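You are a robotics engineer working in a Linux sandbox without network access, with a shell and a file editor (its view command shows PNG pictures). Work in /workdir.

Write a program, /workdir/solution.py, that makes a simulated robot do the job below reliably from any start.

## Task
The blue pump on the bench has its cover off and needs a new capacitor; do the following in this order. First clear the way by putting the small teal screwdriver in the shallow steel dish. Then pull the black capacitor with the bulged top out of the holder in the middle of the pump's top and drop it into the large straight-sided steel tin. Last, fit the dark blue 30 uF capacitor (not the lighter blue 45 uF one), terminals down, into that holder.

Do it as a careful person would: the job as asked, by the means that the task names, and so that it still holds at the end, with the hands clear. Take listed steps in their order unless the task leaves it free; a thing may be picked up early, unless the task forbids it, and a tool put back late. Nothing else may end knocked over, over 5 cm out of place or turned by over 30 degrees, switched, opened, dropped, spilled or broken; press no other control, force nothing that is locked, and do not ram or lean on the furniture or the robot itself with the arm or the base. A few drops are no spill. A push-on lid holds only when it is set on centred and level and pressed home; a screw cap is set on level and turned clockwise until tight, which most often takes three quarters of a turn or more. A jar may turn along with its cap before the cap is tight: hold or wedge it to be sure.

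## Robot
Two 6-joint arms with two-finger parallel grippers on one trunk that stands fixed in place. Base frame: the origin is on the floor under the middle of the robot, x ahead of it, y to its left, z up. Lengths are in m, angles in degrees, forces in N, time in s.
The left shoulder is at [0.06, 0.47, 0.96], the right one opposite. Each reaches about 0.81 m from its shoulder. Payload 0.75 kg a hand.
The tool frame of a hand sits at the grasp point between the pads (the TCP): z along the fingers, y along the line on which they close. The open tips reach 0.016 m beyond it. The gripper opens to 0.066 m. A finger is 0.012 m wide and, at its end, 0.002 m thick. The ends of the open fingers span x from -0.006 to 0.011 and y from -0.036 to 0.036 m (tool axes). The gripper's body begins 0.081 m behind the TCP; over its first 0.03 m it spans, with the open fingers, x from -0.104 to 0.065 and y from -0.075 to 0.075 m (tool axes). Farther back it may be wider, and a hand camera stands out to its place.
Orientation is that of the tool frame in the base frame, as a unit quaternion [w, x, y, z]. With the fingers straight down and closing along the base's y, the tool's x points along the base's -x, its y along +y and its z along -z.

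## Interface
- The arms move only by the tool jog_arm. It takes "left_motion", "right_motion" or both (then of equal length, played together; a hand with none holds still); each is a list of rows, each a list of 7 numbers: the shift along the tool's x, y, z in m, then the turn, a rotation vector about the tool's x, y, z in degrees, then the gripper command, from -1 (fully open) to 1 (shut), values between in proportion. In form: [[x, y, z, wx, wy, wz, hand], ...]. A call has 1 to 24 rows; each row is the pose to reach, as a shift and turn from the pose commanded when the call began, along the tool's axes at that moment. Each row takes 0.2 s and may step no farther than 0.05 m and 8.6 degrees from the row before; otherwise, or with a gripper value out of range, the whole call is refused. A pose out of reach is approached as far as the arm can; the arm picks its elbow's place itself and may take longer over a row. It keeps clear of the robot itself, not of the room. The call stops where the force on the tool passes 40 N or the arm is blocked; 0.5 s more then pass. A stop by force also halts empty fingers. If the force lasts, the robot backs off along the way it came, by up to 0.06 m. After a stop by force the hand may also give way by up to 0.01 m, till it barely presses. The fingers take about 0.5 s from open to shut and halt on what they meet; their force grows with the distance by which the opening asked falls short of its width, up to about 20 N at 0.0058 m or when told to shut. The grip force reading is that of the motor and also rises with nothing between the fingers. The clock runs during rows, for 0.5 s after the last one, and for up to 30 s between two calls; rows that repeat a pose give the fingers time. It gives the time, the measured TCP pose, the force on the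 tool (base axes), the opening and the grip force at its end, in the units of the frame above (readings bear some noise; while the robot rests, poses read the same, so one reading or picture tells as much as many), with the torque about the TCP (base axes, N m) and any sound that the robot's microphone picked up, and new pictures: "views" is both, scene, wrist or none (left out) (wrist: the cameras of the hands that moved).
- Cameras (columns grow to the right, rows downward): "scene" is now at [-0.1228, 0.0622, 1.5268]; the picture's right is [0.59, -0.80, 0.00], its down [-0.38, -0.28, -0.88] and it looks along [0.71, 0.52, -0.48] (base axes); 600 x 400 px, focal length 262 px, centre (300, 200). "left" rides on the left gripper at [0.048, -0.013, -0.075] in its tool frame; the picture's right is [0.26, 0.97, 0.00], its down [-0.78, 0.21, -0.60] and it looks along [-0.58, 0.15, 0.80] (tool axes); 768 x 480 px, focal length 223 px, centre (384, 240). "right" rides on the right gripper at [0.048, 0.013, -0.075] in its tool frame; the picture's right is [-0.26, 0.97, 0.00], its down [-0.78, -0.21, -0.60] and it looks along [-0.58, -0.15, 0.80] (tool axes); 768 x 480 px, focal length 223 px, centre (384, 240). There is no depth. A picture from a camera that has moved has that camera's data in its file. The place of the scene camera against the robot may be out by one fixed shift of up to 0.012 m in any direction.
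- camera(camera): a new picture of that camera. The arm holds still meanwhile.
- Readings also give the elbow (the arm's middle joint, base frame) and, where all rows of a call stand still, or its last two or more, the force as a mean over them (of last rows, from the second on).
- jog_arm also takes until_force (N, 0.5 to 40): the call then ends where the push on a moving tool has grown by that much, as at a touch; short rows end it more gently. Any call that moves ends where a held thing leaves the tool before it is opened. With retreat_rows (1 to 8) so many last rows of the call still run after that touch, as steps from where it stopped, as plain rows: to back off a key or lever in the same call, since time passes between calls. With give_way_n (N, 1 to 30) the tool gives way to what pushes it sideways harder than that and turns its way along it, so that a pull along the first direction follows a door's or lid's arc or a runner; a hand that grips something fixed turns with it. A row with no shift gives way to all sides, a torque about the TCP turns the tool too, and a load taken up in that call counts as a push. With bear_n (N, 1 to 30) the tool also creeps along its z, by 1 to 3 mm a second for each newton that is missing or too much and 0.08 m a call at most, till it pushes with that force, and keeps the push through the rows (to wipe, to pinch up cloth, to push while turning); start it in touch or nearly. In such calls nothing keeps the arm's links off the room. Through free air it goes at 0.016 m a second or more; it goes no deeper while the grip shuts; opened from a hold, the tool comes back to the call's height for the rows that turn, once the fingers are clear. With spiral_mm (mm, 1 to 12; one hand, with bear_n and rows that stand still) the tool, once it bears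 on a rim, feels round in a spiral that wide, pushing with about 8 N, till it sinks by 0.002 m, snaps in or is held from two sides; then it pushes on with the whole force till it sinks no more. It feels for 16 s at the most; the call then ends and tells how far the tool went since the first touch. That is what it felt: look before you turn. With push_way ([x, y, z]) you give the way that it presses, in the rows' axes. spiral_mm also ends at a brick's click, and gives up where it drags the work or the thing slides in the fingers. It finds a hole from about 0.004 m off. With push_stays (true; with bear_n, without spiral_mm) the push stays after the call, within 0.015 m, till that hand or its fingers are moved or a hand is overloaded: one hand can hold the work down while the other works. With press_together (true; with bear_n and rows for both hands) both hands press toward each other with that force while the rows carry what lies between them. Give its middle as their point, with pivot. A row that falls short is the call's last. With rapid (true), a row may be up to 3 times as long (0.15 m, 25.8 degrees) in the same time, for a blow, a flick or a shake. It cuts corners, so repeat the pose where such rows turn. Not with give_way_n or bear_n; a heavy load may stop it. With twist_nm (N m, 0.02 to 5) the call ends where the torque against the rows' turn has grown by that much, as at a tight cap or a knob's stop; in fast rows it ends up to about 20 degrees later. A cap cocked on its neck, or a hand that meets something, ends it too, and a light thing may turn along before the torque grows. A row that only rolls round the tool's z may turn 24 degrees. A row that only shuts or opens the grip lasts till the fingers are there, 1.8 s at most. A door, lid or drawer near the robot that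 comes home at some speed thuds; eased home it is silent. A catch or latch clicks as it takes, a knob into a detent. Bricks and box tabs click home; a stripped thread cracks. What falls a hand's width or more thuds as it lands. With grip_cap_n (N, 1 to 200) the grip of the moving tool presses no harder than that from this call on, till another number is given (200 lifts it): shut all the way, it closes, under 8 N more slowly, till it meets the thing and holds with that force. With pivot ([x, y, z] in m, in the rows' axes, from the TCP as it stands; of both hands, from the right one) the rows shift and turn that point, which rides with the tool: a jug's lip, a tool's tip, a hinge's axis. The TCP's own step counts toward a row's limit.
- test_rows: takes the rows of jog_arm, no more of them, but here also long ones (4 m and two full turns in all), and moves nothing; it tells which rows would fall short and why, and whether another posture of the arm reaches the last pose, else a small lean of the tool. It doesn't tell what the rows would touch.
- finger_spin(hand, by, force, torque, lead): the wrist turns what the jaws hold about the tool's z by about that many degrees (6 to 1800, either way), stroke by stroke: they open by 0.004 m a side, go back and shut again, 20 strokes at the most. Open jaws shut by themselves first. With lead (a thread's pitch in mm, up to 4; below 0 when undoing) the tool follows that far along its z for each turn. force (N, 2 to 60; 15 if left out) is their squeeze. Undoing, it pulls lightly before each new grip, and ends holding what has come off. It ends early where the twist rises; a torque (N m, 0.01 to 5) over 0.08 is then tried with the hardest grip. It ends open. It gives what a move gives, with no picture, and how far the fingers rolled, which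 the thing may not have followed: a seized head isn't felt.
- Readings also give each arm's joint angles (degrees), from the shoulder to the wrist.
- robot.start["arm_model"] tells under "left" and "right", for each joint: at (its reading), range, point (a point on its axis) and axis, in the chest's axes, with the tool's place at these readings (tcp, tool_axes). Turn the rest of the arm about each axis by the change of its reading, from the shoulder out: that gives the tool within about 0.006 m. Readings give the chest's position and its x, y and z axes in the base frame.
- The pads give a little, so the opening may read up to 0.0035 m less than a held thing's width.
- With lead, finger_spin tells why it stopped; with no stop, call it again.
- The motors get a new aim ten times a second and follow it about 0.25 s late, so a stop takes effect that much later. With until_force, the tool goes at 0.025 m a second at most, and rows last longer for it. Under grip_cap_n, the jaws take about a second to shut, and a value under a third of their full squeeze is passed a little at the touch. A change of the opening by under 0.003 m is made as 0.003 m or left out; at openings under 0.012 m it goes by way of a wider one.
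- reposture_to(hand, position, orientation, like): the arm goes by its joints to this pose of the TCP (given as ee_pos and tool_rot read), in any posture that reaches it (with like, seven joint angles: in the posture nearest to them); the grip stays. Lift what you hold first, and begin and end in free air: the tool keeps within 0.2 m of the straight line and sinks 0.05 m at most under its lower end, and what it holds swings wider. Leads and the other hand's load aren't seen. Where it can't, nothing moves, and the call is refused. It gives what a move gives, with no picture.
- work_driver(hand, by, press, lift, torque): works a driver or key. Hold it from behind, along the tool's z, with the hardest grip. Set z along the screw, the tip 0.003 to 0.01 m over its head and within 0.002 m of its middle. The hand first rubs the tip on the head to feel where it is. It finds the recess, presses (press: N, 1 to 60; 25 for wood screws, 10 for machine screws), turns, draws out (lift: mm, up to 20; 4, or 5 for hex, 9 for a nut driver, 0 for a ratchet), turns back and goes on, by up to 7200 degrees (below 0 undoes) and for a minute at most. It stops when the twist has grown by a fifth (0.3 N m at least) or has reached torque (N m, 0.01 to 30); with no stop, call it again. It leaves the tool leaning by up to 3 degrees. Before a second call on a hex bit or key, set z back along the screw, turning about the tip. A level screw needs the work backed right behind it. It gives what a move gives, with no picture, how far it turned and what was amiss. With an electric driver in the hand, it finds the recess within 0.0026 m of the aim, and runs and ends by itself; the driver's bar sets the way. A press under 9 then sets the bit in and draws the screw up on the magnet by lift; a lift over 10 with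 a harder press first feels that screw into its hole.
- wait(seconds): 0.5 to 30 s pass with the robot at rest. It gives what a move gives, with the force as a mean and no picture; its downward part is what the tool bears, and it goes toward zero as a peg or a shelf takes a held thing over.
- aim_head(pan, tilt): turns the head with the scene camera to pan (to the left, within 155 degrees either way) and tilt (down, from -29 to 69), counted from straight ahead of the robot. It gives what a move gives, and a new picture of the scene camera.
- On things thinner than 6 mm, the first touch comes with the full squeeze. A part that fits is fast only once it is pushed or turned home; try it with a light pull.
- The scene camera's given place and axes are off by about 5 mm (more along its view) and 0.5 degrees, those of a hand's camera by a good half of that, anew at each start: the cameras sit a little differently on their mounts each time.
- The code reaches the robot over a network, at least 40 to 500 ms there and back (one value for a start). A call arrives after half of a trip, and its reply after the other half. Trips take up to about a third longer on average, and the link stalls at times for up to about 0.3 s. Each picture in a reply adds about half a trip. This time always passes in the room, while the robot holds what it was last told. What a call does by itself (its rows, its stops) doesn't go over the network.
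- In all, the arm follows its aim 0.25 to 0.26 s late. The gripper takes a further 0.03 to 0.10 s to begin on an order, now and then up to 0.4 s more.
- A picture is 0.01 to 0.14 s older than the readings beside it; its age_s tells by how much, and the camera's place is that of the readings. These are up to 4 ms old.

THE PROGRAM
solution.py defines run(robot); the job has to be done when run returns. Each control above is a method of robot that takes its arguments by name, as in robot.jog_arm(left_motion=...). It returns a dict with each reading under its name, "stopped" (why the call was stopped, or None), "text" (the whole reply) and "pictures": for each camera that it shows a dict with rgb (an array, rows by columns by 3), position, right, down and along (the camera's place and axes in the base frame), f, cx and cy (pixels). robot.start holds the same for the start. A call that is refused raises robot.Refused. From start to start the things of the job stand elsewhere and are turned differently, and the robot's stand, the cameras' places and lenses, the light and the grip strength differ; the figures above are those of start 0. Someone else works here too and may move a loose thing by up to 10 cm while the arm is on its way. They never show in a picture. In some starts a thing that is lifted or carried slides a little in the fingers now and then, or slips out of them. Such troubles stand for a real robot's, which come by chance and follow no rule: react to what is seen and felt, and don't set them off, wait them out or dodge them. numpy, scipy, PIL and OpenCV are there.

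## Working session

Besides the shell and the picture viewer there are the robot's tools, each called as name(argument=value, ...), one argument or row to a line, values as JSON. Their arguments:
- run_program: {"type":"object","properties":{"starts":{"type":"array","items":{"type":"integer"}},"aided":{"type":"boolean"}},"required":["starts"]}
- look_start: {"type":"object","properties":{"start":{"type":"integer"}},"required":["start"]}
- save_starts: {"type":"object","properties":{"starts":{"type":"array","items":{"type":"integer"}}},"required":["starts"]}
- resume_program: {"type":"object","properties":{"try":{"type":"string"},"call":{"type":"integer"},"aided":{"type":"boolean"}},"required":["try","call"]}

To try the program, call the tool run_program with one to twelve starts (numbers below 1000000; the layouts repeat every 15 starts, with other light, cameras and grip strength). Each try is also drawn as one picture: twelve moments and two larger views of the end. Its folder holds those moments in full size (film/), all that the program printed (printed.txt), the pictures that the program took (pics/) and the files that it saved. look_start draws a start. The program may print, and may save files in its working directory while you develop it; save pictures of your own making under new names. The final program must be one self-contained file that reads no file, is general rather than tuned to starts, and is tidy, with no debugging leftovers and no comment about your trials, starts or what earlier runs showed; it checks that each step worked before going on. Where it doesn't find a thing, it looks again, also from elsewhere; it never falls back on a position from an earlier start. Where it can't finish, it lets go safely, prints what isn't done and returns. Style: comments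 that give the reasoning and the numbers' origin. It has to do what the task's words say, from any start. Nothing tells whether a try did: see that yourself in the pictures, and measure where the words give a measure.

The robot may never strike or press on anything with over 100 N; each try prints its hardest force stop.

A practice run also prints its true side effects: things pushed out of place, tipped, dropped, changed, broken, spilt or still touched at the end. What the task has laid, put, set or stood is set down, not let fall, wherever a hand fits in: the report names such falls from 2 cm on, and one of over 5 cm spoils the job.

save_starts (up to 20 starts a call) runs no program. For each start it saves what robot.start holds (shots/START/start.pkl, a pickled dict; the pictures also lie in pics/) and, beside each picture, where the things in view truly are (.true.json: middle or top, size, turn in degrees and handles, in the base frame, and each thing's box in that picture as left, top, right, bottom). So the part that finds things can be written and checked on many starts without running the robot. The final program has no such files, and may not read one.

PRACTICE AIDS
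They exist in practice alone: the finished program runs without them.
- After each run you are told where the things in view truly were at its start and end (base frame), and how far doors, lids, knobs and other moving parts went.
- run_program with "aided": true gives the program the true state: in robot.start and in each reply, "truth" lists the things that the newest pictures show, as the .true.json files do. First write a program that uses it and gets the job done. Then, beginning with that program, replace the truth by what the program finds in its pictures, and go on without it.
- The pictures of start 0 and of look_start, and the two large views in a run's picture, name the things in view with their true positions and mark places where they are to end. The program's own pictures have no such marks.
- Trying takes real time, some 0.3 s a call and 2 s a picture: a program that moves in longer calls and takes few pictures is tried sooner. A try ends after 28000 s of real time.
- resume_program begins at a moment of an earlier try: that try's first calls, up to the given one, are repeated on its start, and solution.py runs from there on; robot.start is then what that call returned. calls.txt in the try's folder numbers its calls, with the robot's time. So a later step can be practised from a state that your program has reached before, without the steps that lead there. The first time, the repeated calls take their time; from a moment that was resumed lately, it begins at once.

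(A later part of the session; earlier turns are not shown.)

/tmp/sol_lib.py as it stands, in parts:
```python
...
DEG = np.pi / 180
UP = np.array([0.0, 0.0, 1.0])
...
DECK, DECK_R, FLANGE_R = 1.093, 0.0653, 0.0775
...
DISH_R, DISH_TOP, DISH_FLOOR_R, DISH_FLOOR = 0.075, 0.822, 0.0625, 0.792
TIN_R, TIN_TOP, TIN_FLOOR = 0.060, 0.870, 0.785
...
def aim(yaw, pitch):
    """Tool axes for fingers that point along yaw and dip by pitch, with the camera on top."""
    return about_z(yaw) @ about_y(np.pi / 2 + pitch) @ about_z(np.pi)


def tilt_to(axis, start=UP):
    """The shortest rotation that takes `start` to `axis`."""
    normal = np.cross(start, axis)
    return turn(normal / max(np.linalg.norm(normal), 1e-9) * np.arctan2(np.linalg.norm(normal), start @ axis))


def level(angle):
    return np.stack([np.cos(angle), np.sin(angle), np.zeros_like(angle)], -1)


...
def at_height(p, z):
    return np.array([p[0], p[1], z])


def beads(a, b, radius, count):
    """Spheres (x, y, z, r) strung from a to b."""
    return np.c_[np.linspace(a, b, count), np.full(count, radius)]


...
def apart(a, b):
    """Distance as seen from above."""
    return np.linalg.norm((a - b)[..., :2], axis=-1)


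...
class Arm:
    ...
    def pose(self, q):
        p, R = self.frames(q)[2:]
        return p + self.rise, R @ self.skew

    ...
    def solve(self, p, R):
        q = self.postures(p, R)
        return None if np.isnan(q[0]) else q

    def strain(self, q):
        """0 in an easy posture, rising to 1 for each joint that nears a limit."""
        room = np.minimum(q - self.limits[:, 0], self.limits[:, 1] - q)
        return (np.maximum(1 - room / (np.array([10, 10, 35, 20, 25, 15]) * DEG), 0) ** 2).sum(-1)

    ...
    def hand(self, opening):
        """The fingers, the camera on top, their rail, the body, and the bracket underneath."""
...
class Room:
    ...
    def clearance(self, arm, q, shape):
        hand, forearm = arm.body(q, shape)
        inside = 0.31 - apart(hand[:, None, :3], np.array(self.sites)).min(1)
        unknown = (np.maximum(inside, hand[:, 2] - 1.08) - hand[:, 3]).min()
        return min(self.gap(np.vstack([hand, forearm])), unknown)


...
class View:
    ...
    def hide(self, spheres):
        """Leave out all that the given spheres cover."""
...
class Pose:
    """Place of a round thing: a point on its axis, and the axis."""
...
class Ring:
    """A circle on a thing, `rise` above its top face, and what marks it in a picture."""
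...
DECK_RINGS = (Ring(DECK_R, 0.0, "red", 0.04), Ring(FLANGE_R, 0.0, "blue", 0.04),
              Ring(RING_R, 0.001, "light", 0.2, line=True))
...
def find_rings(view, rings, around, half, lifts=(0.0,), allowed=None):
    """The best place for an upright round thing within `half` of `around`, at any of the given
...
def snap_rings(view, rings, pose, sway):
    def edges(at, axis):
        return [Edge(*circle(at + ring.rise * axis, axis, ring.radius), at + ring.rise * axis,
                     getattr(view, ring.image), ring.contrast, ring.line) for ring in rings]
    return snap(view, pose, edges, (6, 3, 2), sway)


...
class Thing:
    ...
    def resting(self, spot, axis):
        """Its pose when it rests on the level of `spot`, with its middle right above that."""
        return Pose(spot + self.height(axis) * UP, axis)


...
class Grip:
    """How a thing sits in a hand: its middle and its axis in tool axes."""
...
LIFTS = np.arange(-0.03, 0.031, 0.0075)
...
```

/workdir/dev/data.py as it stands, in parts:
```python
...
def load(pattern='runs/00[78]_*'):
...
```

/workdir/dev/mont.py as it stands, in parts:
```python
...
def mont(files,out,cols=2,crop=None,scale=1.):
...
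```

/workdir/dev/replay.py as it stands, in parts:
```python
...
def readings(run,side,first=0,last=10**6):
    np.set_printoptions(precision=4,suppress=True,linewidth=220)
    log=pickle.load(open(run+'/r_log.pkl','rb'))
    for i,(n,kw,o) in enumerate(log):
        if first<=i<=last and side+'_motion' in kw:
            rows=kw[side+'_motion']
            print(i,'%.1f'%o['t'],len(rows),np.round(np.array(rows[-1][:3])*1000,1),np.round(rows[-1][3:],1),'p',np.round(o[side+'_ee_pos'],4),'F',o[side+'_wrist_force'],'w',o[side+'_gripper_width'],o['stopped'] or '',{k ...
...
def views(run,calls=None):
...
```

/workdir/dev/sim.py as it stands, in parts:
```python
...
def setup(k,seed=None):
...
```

View /workdir/pics/m.png

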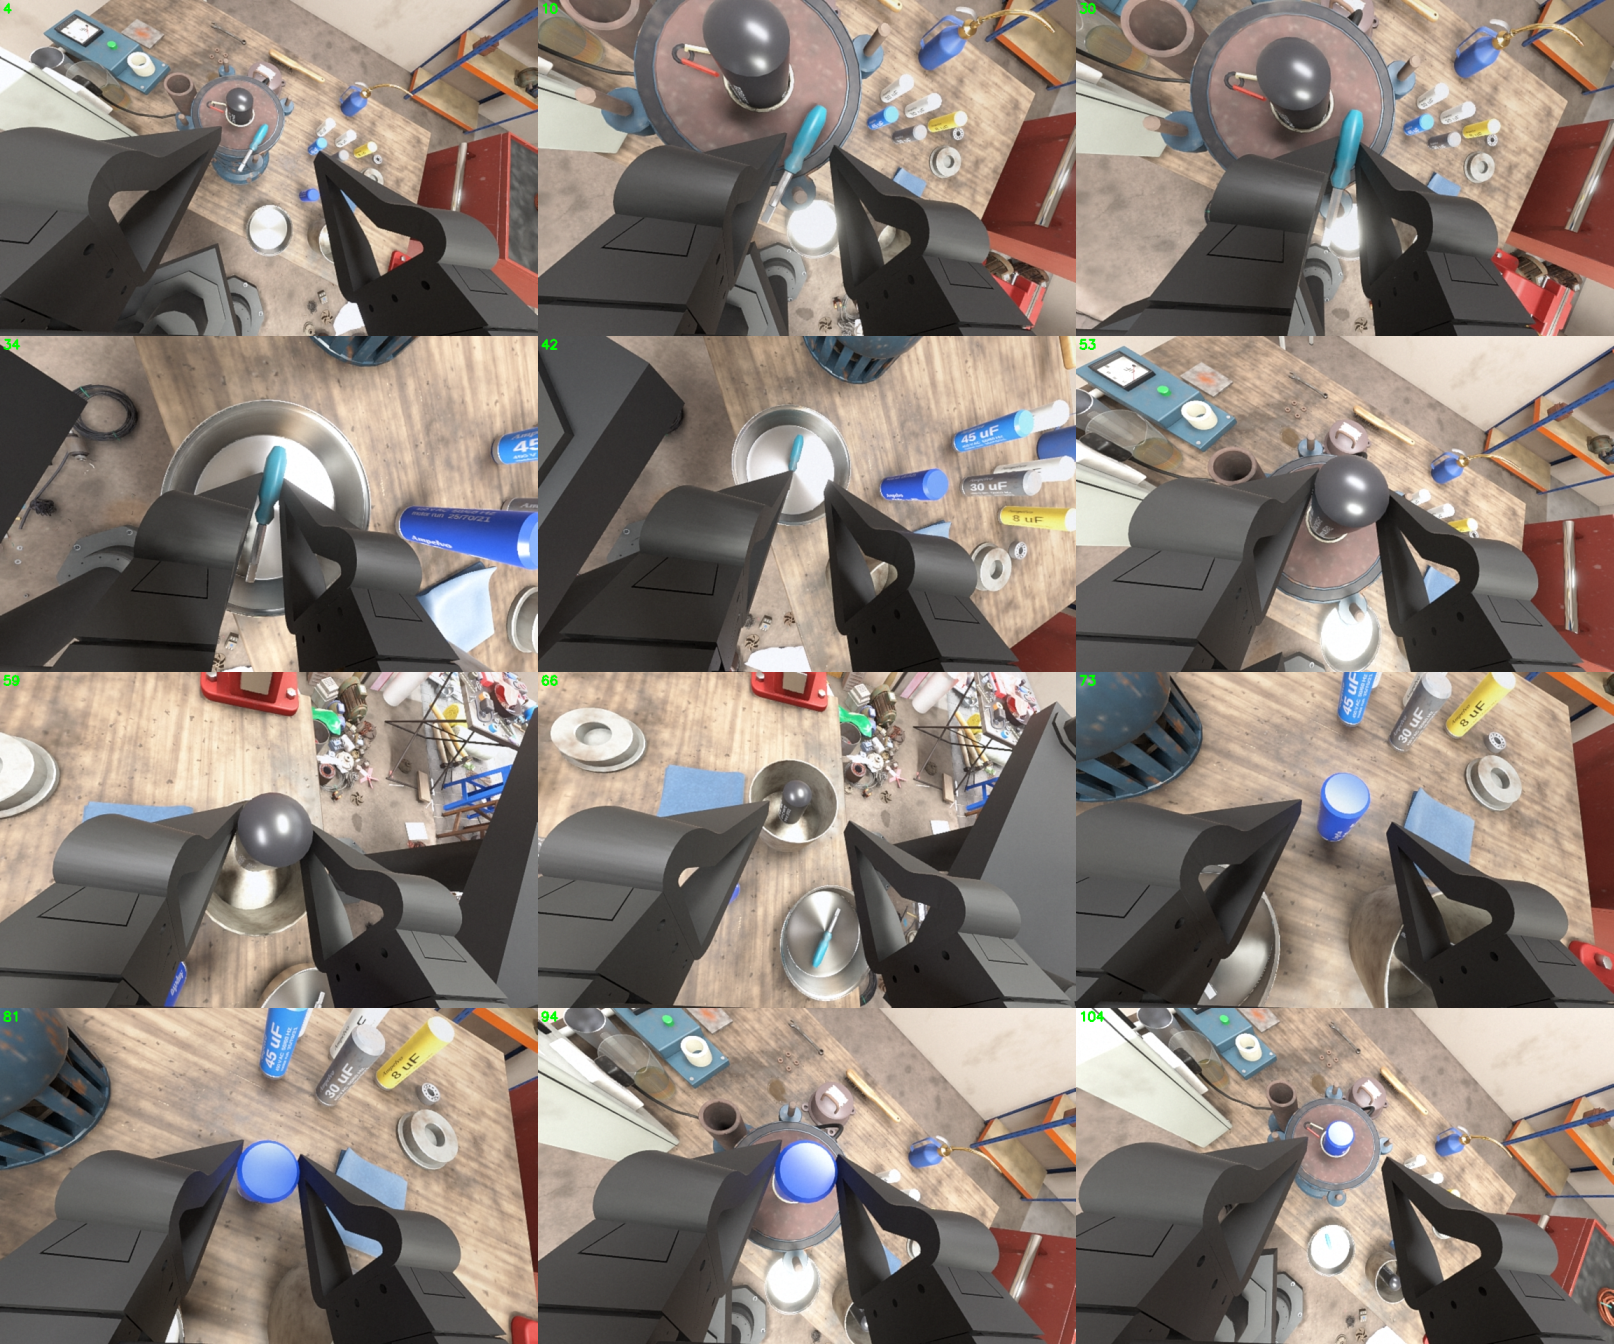

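```bash
cd /workdir && timeout 550 python3 -m dev.sim; python3 - <<'E'
import json,glob
for k in range(15):
    T={t['name']:t for t in json.load(open(f'shots/{k}/pics/000_scene.true.json'))['things']}
    print(k,[(n[:7],T[n]['centre'][:2],T[n].get('tilt')) for n in ('bulged capacitor','nut dish','scrap tin','new dark blue thirty microfarad capacitor') if n in T])
E
```

```text
0 scr l 60/53>108/53 1.2+0.3 d0 | bul l 66/35>-84/35 0.2+0.7 d30 | 30  l 102/31>72/31 0.3+0.1 d0 rows 282 cpu 6
1 scr r 15/33>-42/44 1.9+0.5 d0 | bul r 59/20>-66/35 1.4+0.9 d30 | 30  r -24/40>42/40 0.5+0.4 via [0.37 0.13] | 30  l 36/27>-59/27 0.3+0.1 d0 rows 493 cpu 17
2 scr l 4/42>6/52 0.9+0.3 d0 | bul l -17/35>-72/35 0.2+1.0 d30 | 30  r 90/31>29/31 0.4+0.2 via [0.37 0.12] | 30  l 36/27>-54/27 0.3+0.1 d0 rows 438 cpu 9
3 scr r 15/33>138/44 1.9+0.5 d0 | bul r 59/20>114/35 1.4+0.9 d30 | 30  r 96/31>29/31 0.3+0.2 via [0.36 0.1 ] | 30  l 29/27>-59/27 0.3+0.1 d0 rows 561 cpu 19
4 scr l 4/49>36/49 0.6+0.3 d0 | bul l 0/35>-72/35 0.2+0.8 d30 | 30  l 36/35>-36/35 1.0+0.1 d0 rows 242 cpu 3
5 scr l 60/53>108/53 1.2+0.3 d0 | bul l 66/35>90/35 0.2+0.7 d30 | 30  l -6/40>66/40 1.0+0.2 d0 rows 280 cpu 6
6 scr l 4/46>-18/56 0.8+0.3 d0 | bul l -12/35>-36/35 0.2+0.7 d30 | 30  l 12/-27>18/-27 3.2+1.3 d0 rows 268 cpu 4
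7 scr l 49/58>96/58 0.4+0.3 d0 | bul l 96/35>-78/35 0.3+0.7 d30 | 30  l 78/31>18/31 0.4+0.1 d0 rows 292 cpu 6
8 scr l 60/53>90/53 1.2+0.3 d0 | bul l 66/35>-90/35 0.2+0.7 d30 | 30  l 84/31>72/31 0.4+0.1 d0 rows 290 cpu 6
9 scr l 4/53>36/53 0.5+0.3 d0 | bul l 29/35>-96/35 0.3+0.7 d30 | 30  l -18/40>-36/40 0.6+0.2 d0 rows 233 cpu 5
10 scr l 49/53>96/53 0.6+0.3 d0 | bul l 78/40>66/40 0.3+0.7 d30 | 30  l 42/40>29/40 0.6+0.2 d0 rows 297 cpu 4
11 scr l 49/58>102/58 0.4+0.3 d0 | bul l 96/35>-90/35 0.3+0.7 d30 | 30  l 96/31>18/31 0.4+0.1 d0 rows 281 cpu 6
12 scr l 4/42>-29/52 0.9+0.3 d0 | bul l -17/35>36/35 0.2+0.1 via [0.38 0.1 ] | bul r 102/40>-54/40 0.3+0.7 d30 | 30  l -6/40>-48/40 0.6+0.2 d0 rows 419 cpu 15
13 scr l 55/53>102/53 0.8+0.3 d0 | bul l 59/35>-72/35 0.2+0.7 d30 | 30  l 0/44>66/44 0.8+0.3 d0 rows 273 cpu 4
14 scr r 10/38>-47/48 1.8+0.4 d0 | bul r 54/20>102/35 1.3+0.9 d30 | 30  r -48/-19>29/-19 1.8+2.6 d0 rows 408 cpu 6
0 [('bulged ', [0.318, 0.841], 0), ('nut dis', [0.375, 0.585], 0), ('scrap t', [0.53, 0.479], 0), ('new dar', [0.532, 0.788], 0)]
1 [('bulged ', [0.52, 0.07], 0), ('nut dis', [0.379, -0.133], 0), ('scrap t', [0.406, -0.333], 0), ('new dar', [0.556, -0.172], 0)]
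2 [('bulged ', [0.52, 0.17], 0), ('nut dis', [0.385, -0.02], 0), ('scrap t', [0.388, -0.198], 0), ('new dar', [0.566, -0.114], 0)]
3 [('bulged ', [0.52, 0.07], 0), ('nut dis', [0.365, -0.116], 0), ('scrap t', [0.403, -0.315], 0), ('new dar', [0.567, -0.152], 0)]
4 [('bulged ', [0.57, 0.27], 0), ('nut dis', [0.435, 0.08], 0), ('scrap t', [0.476, -0.132], 0), ('new dar', [0.575, 0.133], 0)]
5 [('bulged ', [0.318, 0.841], 0), ('nut dis', [0.344, 0.594], 0), ('scrap t', [0.522, 0.502], 0), ('new dar', [0.503, 0.655], 0)]
6 [('bulged ', [0.57, 0.22], 0), ('nut dis', [0.459, 0.029], 0), ('scrap t', [0.419, -0.146], 0), ('new dar', [0.608, 0.075], 0)]
7 [('bulged ', [0.389, 0.771], 0), ('nut dis', [0.428, 0.541], 0), ('scrap t', [0.604, 0.417], 0), ('new dar', [0.576, 0.675], 0)]
8 [('bulged ', [0.318, 0.841], 0), ('nut dis', [0.378, 0.617], 0), ('scrap t', [0.478, 0.453], 0), ('new dar', [0.615, 0.694], 0)]
9 [('bulged ', [0.52, 0.27], 0), ('nut dis', [0.369, 0.075], 0), ('scrap t', [0.399, -0.112], 0), ('new dar', [0.568, 0.01], 0)]
10 [('bulged ', [0.46, 0.841], 0), ('nut dis', [0.522, 0.632], 0), ('scrap t', [0.647, 0.5], 0), ('new dar', [0.712, 0.759], 0)]
11 [('bulged ', [0.389, 0.771], 0), ('nut dis', [0.45, 0.559], 0), ('scrap t', [0.559, 0.373], 0), ('new dar', [0.593, 0.651], 0)]
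12 [('bulged ', [0.52, 0.17], 0), ('nut dis', [0.393, -0.057], 0), ('scrap t', [0.421, -0.231], 0), ('new dar', [0.541, -0.017], 0)]
13 [('nut dis', [0.449, 0.627], 0), ('scrap t', [0.587, 0.503], 0), ('new dar', [0.649, 0.692], 0)]
14 [('bulged ', [0.57, 0.02], 0), ('nut dis', [0.444, -0.159], 0), ('scrap t', [0.458, -0.349], 0), ('new dar', [0.586, -0.268], 0)]
```

```bash
cd /workdir && cat > dev/t16.py <<'E'
from dev.sim import *
k=int(sys.argv[1]); job,r=setup(k); thing=job.new
job.driver.pose=job.driver.resting(at_height(job.dish.at,DISH_FLOOR),level(np.array(0.))); job.old.pose=job.old.resting(at_height(job.tin.at,TIN_FLOOR),UP)
room=job.room(); out=float(sys.argv[2]); up=float(sys.argv[3])
for arm in job.arms:
    shape=arm.hand(.056); shape=shape[shape[:,2]<0]
    print(arm.side,arm.upper,arm.fore,arm.wrist)
    for pitch in list(range(12,92,4))+list(range(128,172,4)):
        ax=np.array([np.cos(pitch*DEG),0,-np.sin(pitch*DEG)]); g=Grip(arm,np.array([.002,0,out])-up*ax,ax); res=[]
        for yaw in range(-180,180,3):
            R=aim(np.array(yaw*DEG),np.array(pitch*DEG)); q=arm.solve(thing.pose.at-R@g.at,R)
            if q is not None: res.append((room.clearance(arm,q,shape),yaw,arm.strain(q),(q[2]-arm.crank)/DEG))
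        res=[x for x in res if x[0]>-.004]
        if res: print(pitch,' '.join('%d:%d/%.1f/%d'%(y,g*1e3,s,e) for g,y,s,e in sorted(res,reverse=True)[:6]))
E
python3 -m dev.t16 6 0.004 0.028; python3 -m dev.t16 14 0.004 0.028
```

```text
left 0.3058802706942702 0.30003829755549544 0.1997036554497689
24 6:-1/0.0/49 3:-3/0.0/52
28 9:1/0.0/43 6:0/0.0/47 12:-1/0.2/39 15:-3/0.5/34 18:-3/1.1/28
32 15:7/0.5/32 18:7/1.1/26 12:6/0.2/37 9:3/0.0/42 6:0/0.0/45
36 18:9/1.3/23 15:8/0.6/30 12:5/0.2/35 9:2/0.1/39 6:0/0.0/43 3:-3/0.0/46
40 18:9/1.6/20 15:6/0.7/26 12:4/0.3/32 9:1/0.1/36 6:0/0.0/40
44 15:5/1.0/22 12:3/0.5/28 9:1/0.2/33 6:-1/0.1/36
48 15:4/1.7/16 12:2/0.8/23 9:0/0.4/28 6:-1/0.2/32 3:-3/0.1/36
52 12:2/1.6/16 9:0/0.8/22 6:-1/0.4/27 3:-2/0.2/30
56 9:0/1.9/13 6:0/1.0/19
128 -171:1/1.0/20 -174:-1/0.6/25
132 -168:3/1.0/21 -171:2/0.5/26 -174:0/0.2/31 -177:-3/0.1/34
136 -165:5/1.2/21 -168:3/0.6/27 -171:1/0.3/31 -174:0/0.1/35 -177:-1/0.0/39
140 -165:5/0.8/25 -168:3/0.4/31 -171:1/0.1/35 -174:0/0.0/39 -177:-3/0.0/42
144 -162:8/1.3/22 -165:6/0.6/29 -168:3/0.2/34 -171:1/0.1/38 -174:0/0.0/42
148 -162:9/1.2/25 -165:7/0.5/32 -168:4/0.2/37 -171:1/0.0/41 -174:0/0.0/45
152 -162:9/1.1/27 -165:8/0.5/34 -168:5/0.2/39 -171:2/0.0/43 -174:0/0.0/47 -177:-3/0.0/50
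156 -162:9/1.2/29 -165:9/0.5/35 -168:6/0.2/40 -171:3/0.0/44 -174:0/0.0/48
160 -165:7/0.7/36 -168:7/0.3/41 -171:4/0.1/45 -174:1/0.0/49
164 -171:5/0.2/46 -168:4/0.4/42 -165:3/0.8/36 -174:1/0.0/50 -177:-2/0.0/53
168 -171:2/0.3/46 -174:2/0.1/50 -168:2/0.6/42 -165:1/1.1/36 -177:-1/0.0/54
right 0.30580987557631295 0.3000373810044342 0.19970383070937825
left 0.30580987557631295 0.29997376551958677 0.1997051326330898
right 0.3058532000813462 0.29994249448852695 0.1997081370400315
20 99:1/0.1/45 96:1/0.0/50 102:1/0.3/40 105:1/0.8/35 93:0/0.0/54
24 105:9/0.5/36 102:9/0.2/41 99:9/0.0/46 108:9/1.1/30 96:6/0.0/51 -30:2/0.0/78
28 108:9/0.8/31 99:9/0.0/47 102:9/0.1/42 105:9/0.3/37 96:8/0.0/51 -30:6/0.0/77
32 111:9/1.1/26 108:9/0.5/32 -30:9/0.0/77 -36:9/0.0/71 105:9/0.1/38 99:9/0.0/47
36 -36:9/0.0/70 -45:9/0.0/62 111:9/0.8/28 99:9/0.0/48 -30:9/0.0/76 -51:9/0.0/55
40 -72:9/1.1/23 -33:9/0.0/72 -66:9/0.2/35 111:9/0.5/29 -24:9/0.0/79 -36:9/0.0/70
44 102:9/0.0/44 -63:9/0.0/40 81:9/0.0/66 -24:9/0.0/77 -27:9/0.0/75 -15:9/0.0/83
48 -30:9/0.0/71 -57:9/0.0/48 -66:9/0.1/37 -27:9/0.0/73 -42:9/0.0/62 -51:9/0.0/54
52 -63:9/0.0/41 -21:9/0.0/75 -6:9/0.0/82 -15:9/0.0/78 -60:9/0.0/44 -78:9/1.4/17
56 81:9/0.0/62 -66:9/0.1/38 -81:9/1.7/14 99:9/0.0/47 -69:9/0.1/34 -57:9/0.0/47
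60 -78:9/0.5/24 45:9/0.0/76 -54:9/0.0/49 -84:9/1.9/12 96:9/0.0/49 126:9/1.9/12
64 114:9/0.1/33 99:9/0.0/46 66:9/0.0/65 -12:9/0.0/70 -81:9/0.6/22 3:9/0.0/74
68 78:9/0.0/57 -15:9/0.0/65 -78:9/0.3/29 -42:9/0.0/54 57:9/0.0/65 39:9/0.0/70
72 -6:9/0.0/64 120:9/0.2/31 3:9/0.0/65 -3:9/0.0/64 6:9/0.0/66 39:9/0.0/65
76 -12:9/0.0/58 45:9/0.0/60 -45:9/0.0/48 105:9/0.0/41 -66:9/0.0/39 78:9/0.0/52
80 120:9/0.1/35 39:9/0.0/55 -27:9/0.0/50 -42:9/0.0/47 9:9/0.4/56 -15:9/0.0/53
84 -180:9/0.4/23 12:9/0.8/50 102:9/0.0/40 78:9/0.0/45 -102:9/0.2/30 165:9/0.3/26
88 -150:9/0.1/33 -117:9/0.1/34 165:9/0.1/34 57:9/0.0/42 9:9/0.5/43 -18:9/0.0/42
128 120:9/0.0/44 -102:9/0.0/65 -78:9/0.0/44 102:9/1.2/18 -114:9/0.0/73 177:9/0.1/82
132 174:9/0.1/84 171:9/0.0/82 156:9/0.0/75 -63:9/0.9/22 -87:9/0.0/54 -93:9/0.0/59
136 120:9/0.0/44 177:9/0.2/87 165:9/0.0/82 144:9/0.0/68 111:9/0.3/31 174:9/0.1/86
140 120:9/0.0/44 156:9/0.0/78 150:9/0.0/74 168:9/0.0/86 -84:9/0.0/51 162:9/0.0/82
144 171:9/0.0/89 177:9/0.1/92 120:9/0.0/43 -84:9/0.0/51 117:9/0.1/39 -81:9/0.0/48
148 -99:9/0.0/68 -174:9/0.2/97 141:9/0.0/68 117:9/0.1/38 111:9/1.0/27 -177:9/0.1/96
152 -72:9/0.7/32 147:9/0.0/74 126:9/0.0/51 123:9/0.0/47 114:9/0.7/31 150:9/0.0/77
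156 120:9/0.1/42 -78:9/0.1/42 114:9/1.0/30 -72:9/1.0/30 126:9/0.0/51 123:9/0.0/46
160 117:9/0.7/35 120:9/0.3/41 123:9/0.1/46 -75:9/0.7/35 -81:9/0.1/46 -78:9/0.3/41
164 -81:9/0.2/45 123:9/0.2/45 -75:9/1.1/34 126:9/0.1/50 -78:9/0.5/40 120:9/0.5/40
168 126:9/0.2/49 -78:9/0.9/38 129:9/0.0/53 -81:9/0.4/44 123:9/0.4/44 120:9/0.9/38
```

```bash
cd /workdir && python3 - <<'E'
from dev.replay import *
readings('runs/012_start5','left',74,84)
print()
for r in ('runs/012_start9','runs/010_start5','runs/010_start9','runs/012_start7'):
    log=pickle.load(open(r+'/r_log.pkl','rb')); print(r,[(i,o['left_gripper_width']) for i,(n,kw,o) in enumerate(log) if 'left_gripper_width' in o and i and abs(o['left_gripper_width']-[l[2]['left_gripper_width'] for l in log[:i] if 'left_gripper_width' in l[2]][-1])>.0004])
ims=[]
for run,c in (('runs/012_start5',8),('runs/012_start5',46),('runs/012_start5',53),('runs/012_start5',57)):
    for v in views(run,[c]): ims.append(np.clip(v.rgb[0:330,230:560],0,255).astype(np.uint8))
mont(ims,'pics/m.png',cols=4,scale=1.3)
E
```

```text
74 122.8 4 [-2.4  2.3 41.7] [ 0.2  0.5 -0.6 -0.8] p [0.4902 0.6531 0.8448] F [-11.1, -2.8, 5.0] w 0.061  
76 124.5 2 [ 4.2  1.8 11.2] [-0.   0.1  0.2 -0.8] p [0.4976 0.6615 0.8399] F [-11.0, -2.7, 4.9] w 0.061  
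77 125.5 1 [-2.3 -0.3  2.3] [ 0.1 -0.2 -0.  -0.8] p [0.4984 0.6617 0.8377] F [-9.9, -3.1, 5.5] w 0.061  
78 127.2 4 [0. 0. 0.] [0. 0. 0. 1.] p [0.4986 0.6622 0.8377] F [-10.2, -3.2, 3.9] w 0.0382  
79 128.6 3 [ 35.5   2.5 -27.4] [-0.7  1.2 -1.   1. ] p [0.4976 0.6621 0.8628] F [-0.8, -0.2, -10.3] w 0.0384  
80 129.6 1 [ 4.4  1.  -2.8] [-0.3  0.7 -0.2  1. ] p [0.4984 0.6633 0.8691] F [2.9, 0.3, -9.5] w 0.0382  
82 134.5 17 [ 271.2 -215.5 -228.3] [13.5 -6.  -2.3  1. ] p [0.2996 0.7718 1.2353] F [1.6, -1.4, 4.6] w 0.0384  
84 136.7 3 [18.3  3.7 78.5] [ 0.1 -0.6 -0.2  1. ] p [0.3213 0.8368 1.186 ] F [-7.1, -9.1, -8.8] w 0.0384  

runs/012_start9 [(5, 0.0318), (14, 0.0129), (24, 0.0238), (29, 0.0616), (37, 0.0385), (47, 0.0542), (52, 0.0612), (63, 0.0378), (67, 0.0367), (84, 0.0528)]
runs/010_start5 [(5, 0.032), (16, 0.0126), (28, 0.0237), (32, 0.0616), (41, 0.0398), (42, 0.0)]
runs/010_start9 [(5, 0.0318), (14, 0.0129), (24, 0.0238), (27, 0.0616), (39, 0.0388), (40, 0.0)]
runs/012_start7 [(5, 0.032), (14, 0.0127), (24, 0.0237), (29, 0.0617), (39, 0.0382)]
```

View /workdir/pics/m.png

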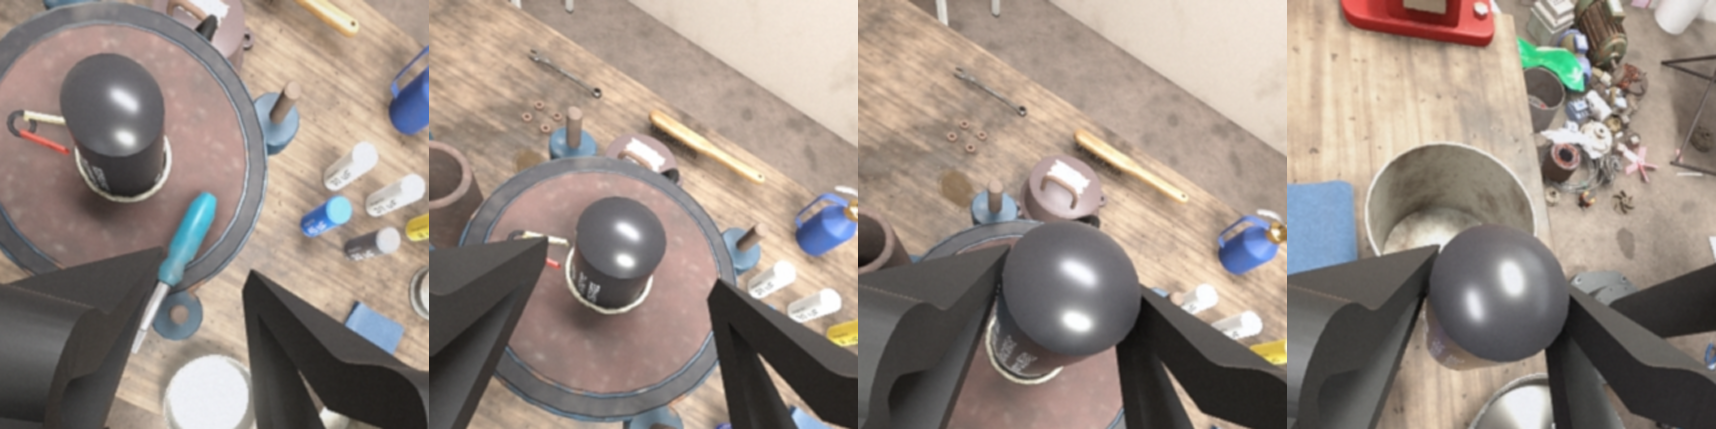

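```bash
cd /workdir && python3 - <<'E'
from dev.replay import *
np.set_printoptions(precision=4,suppress=True)
for run,calls in (('runs/012_start5',[4,6,8,10,19,22,24,44,46,48]),('runs/012_start9',None),('runs/012_start7',None)):
    k=int(run.split('start')[1]); import json
    T={t['name']:t for t in json.load(open(f'shots/{k}/pics/000_scene.true.json'))['things']}
    for v in views(run,calls):
        if v.i>48 or v.arm.width<.02 or (.035<v.arm.width<.041): continue
        D=at_height(T['bulged capacitor']['centre'],DECK)
        if apart(v.arm.p,D)>.15: continue
        rough=find_rings(v,DECK_RINGS,D,.05,LIFTS); clear=v.clear.copy()
        v.hide(beads(rough.at + 0.01 * UP, rough.at + 0.027 * UP, 0.022, 3)); d=snap_rings(v,DECK_RINGS,rough,2*DEG); v.clear=clear
        out=[]
        for r in (.02,.0205,.021):
            p=snap_rings(v,(Ring(r,0,'dark',.2),),Pose(d.at+.04*d.axis,d.axis),.5*DEG); out.append('%.2f %s'%(p.fit,np.round((p.at-d.at)@tilt_to(d.axis)*1e3,1)))
        print(run[-6:],v.i,'%.2f'%d.fit,'%.3f'%np.linalg.norm(v.eye-d.at),*out)
E
```

```text
start5 4 0.77 0.287 0.62 [ 0.4  1.8 35.8] 0.62 [ 1.4  5.1 30.8] 0.64 [ 2.2  8.2 26.2]
start5 6 0.84 0.239 0.67 [ 0.2  1.2 36.3] 0.67 [ 0.8  3.8 31.9] 0.67 [ 1.4  6.4 27.5]
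start5 8 0.86 0.175 0.66 [ 0.4  1.3 35.8] 0.66 [ 0.6  3.3 32.8] 0.66 [ 0.8  5.3 29.8]
start5 10 0.85 0.132 0.56 [ 0.5  0.7 36.1] 0.56 [ 0.5  2.3 34.1] 0.56 [ 0.6  3.9 32.1]
start5 19 0.85 0.238 0.68 [-0.   1.1 36.4] 0.68 [ 0.7  3.5 32.1] 0.68 [ 1.4  6.  27.7]
start5 22 0.87 0.173 0.68 [ 0.4  1.2 35.8] 0.68 [ 0.6  3.2 32.8] 0.68 [ 0.8  5.1 29.9]
start5 24 0.84 0.130 0.61 [ 0.6  0.6 36.1] 0.61 [ 0.6  2.1 34.1] 0.61 [ 0.7  3.7 32.1]
start5 44 0.77 0.234 0.67 [ 0.1  1.  36.7] 0.67 [ 1.6  3.4 32.5] 0.67 [ 3.   5.7 28.4]
start5 46 0.85 0.162 0.67 [ 0.3  0.9 35.9] 0.67 [ 1.2  2.4 33.2] 0.67 [ 2.2  3.9 30.4]
start5 48 0.83 0.128 0.70 [ 0.3  1.  36.3] 0.70 [ 1.   1.8 34.2] 0.70 [ 1.7  2.6 32.1]
start9 4 0.74 0.260 0.65 [ 1.1 -0.2 35.5] 0.65 [ 4.2 -0.8 30.9] 0.65 [ 7.4 -1.4 26.4]
start9 6 0.85 0.244 0.59 [ 0.5  0.5 36.2] 0.59 [ 2.7  1.6 31.7] 0.59 [ 4.8  2.6 27.3]
start9 9 0.85 0.169 0.59 [ 1.1  0.3 35.7] 0.59 [ 2.4  1.3 32.7] 0.59 [ 3.7  2.3 29.7]
start9 11 0.83 0.129 0.55 [ 1.   0.3 35.9] 0.55 [ 1.9  1.2 33.9] 0.56 [ 2.8  2.1 31.8]
start9 30 0.82 0.233 0.62 [ 1.9  1.  34.3] 0.62 [ 4.5  2.1 30.1] 0.62 [ 7.   3.2 25.9]
start9 32 0.87 0.169 0.62 [ 0.6  0.3 35.7] 0.62 [ 2.2  0.6 32.7] 0.62 [ 3.8  0.9 29.7]
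start9 34 0.85 0.131 0.69 [ 0.9 -0.2 35.9] 0.69 [ 1.9 -0.1 33.7] 0.69 [ 2.9 -0.  31.4]
start7 4 0.72 0.272 0.63 [ 0.2  1.5 35.6] 0.63 [ 2.4  3.8 30.9] 0.63 [ 4.5  6.  26.3]
start7 6 0.84 0.235 0.60 [-0.2  1.6 36. ] 0.60 [ 0.1  3.4 31.5] 0.58 [ 0.5  5.2 26.8]
start7 9 0.85 0.171 0.55 [ 0.1  1.6 35.4] 0.55 [ 0.1  3.1 32.4] 0.55 [ 0.2  4.6 29.3]
start7 11 0.53 0.126 0.53 [-0.8  2.  34. ] 0.49 [-0.8  2.4 32.7] 0.38 [-0.2  0.5 34.1]
start7 30 0.78 0.238 0.65 [-0.5  0.7 37.1] 0.65 [ 0.3  2.7 32.6] 0.65 [ 1.1  4.7 28.1]
start7 34 0.86 0.168 0.67 [-0.   1.3 35.6] 0.67 [ 0.6  2.4 32.5] 0.67 [ 1.1  3.6 29.4]
start7 36 0.84 0.132 0.71 [ 0.2  1.2 35.9] 0.70 [ 0.7  1.7 33.5] 0.68 [ 1.1  2.3 31.2]
```

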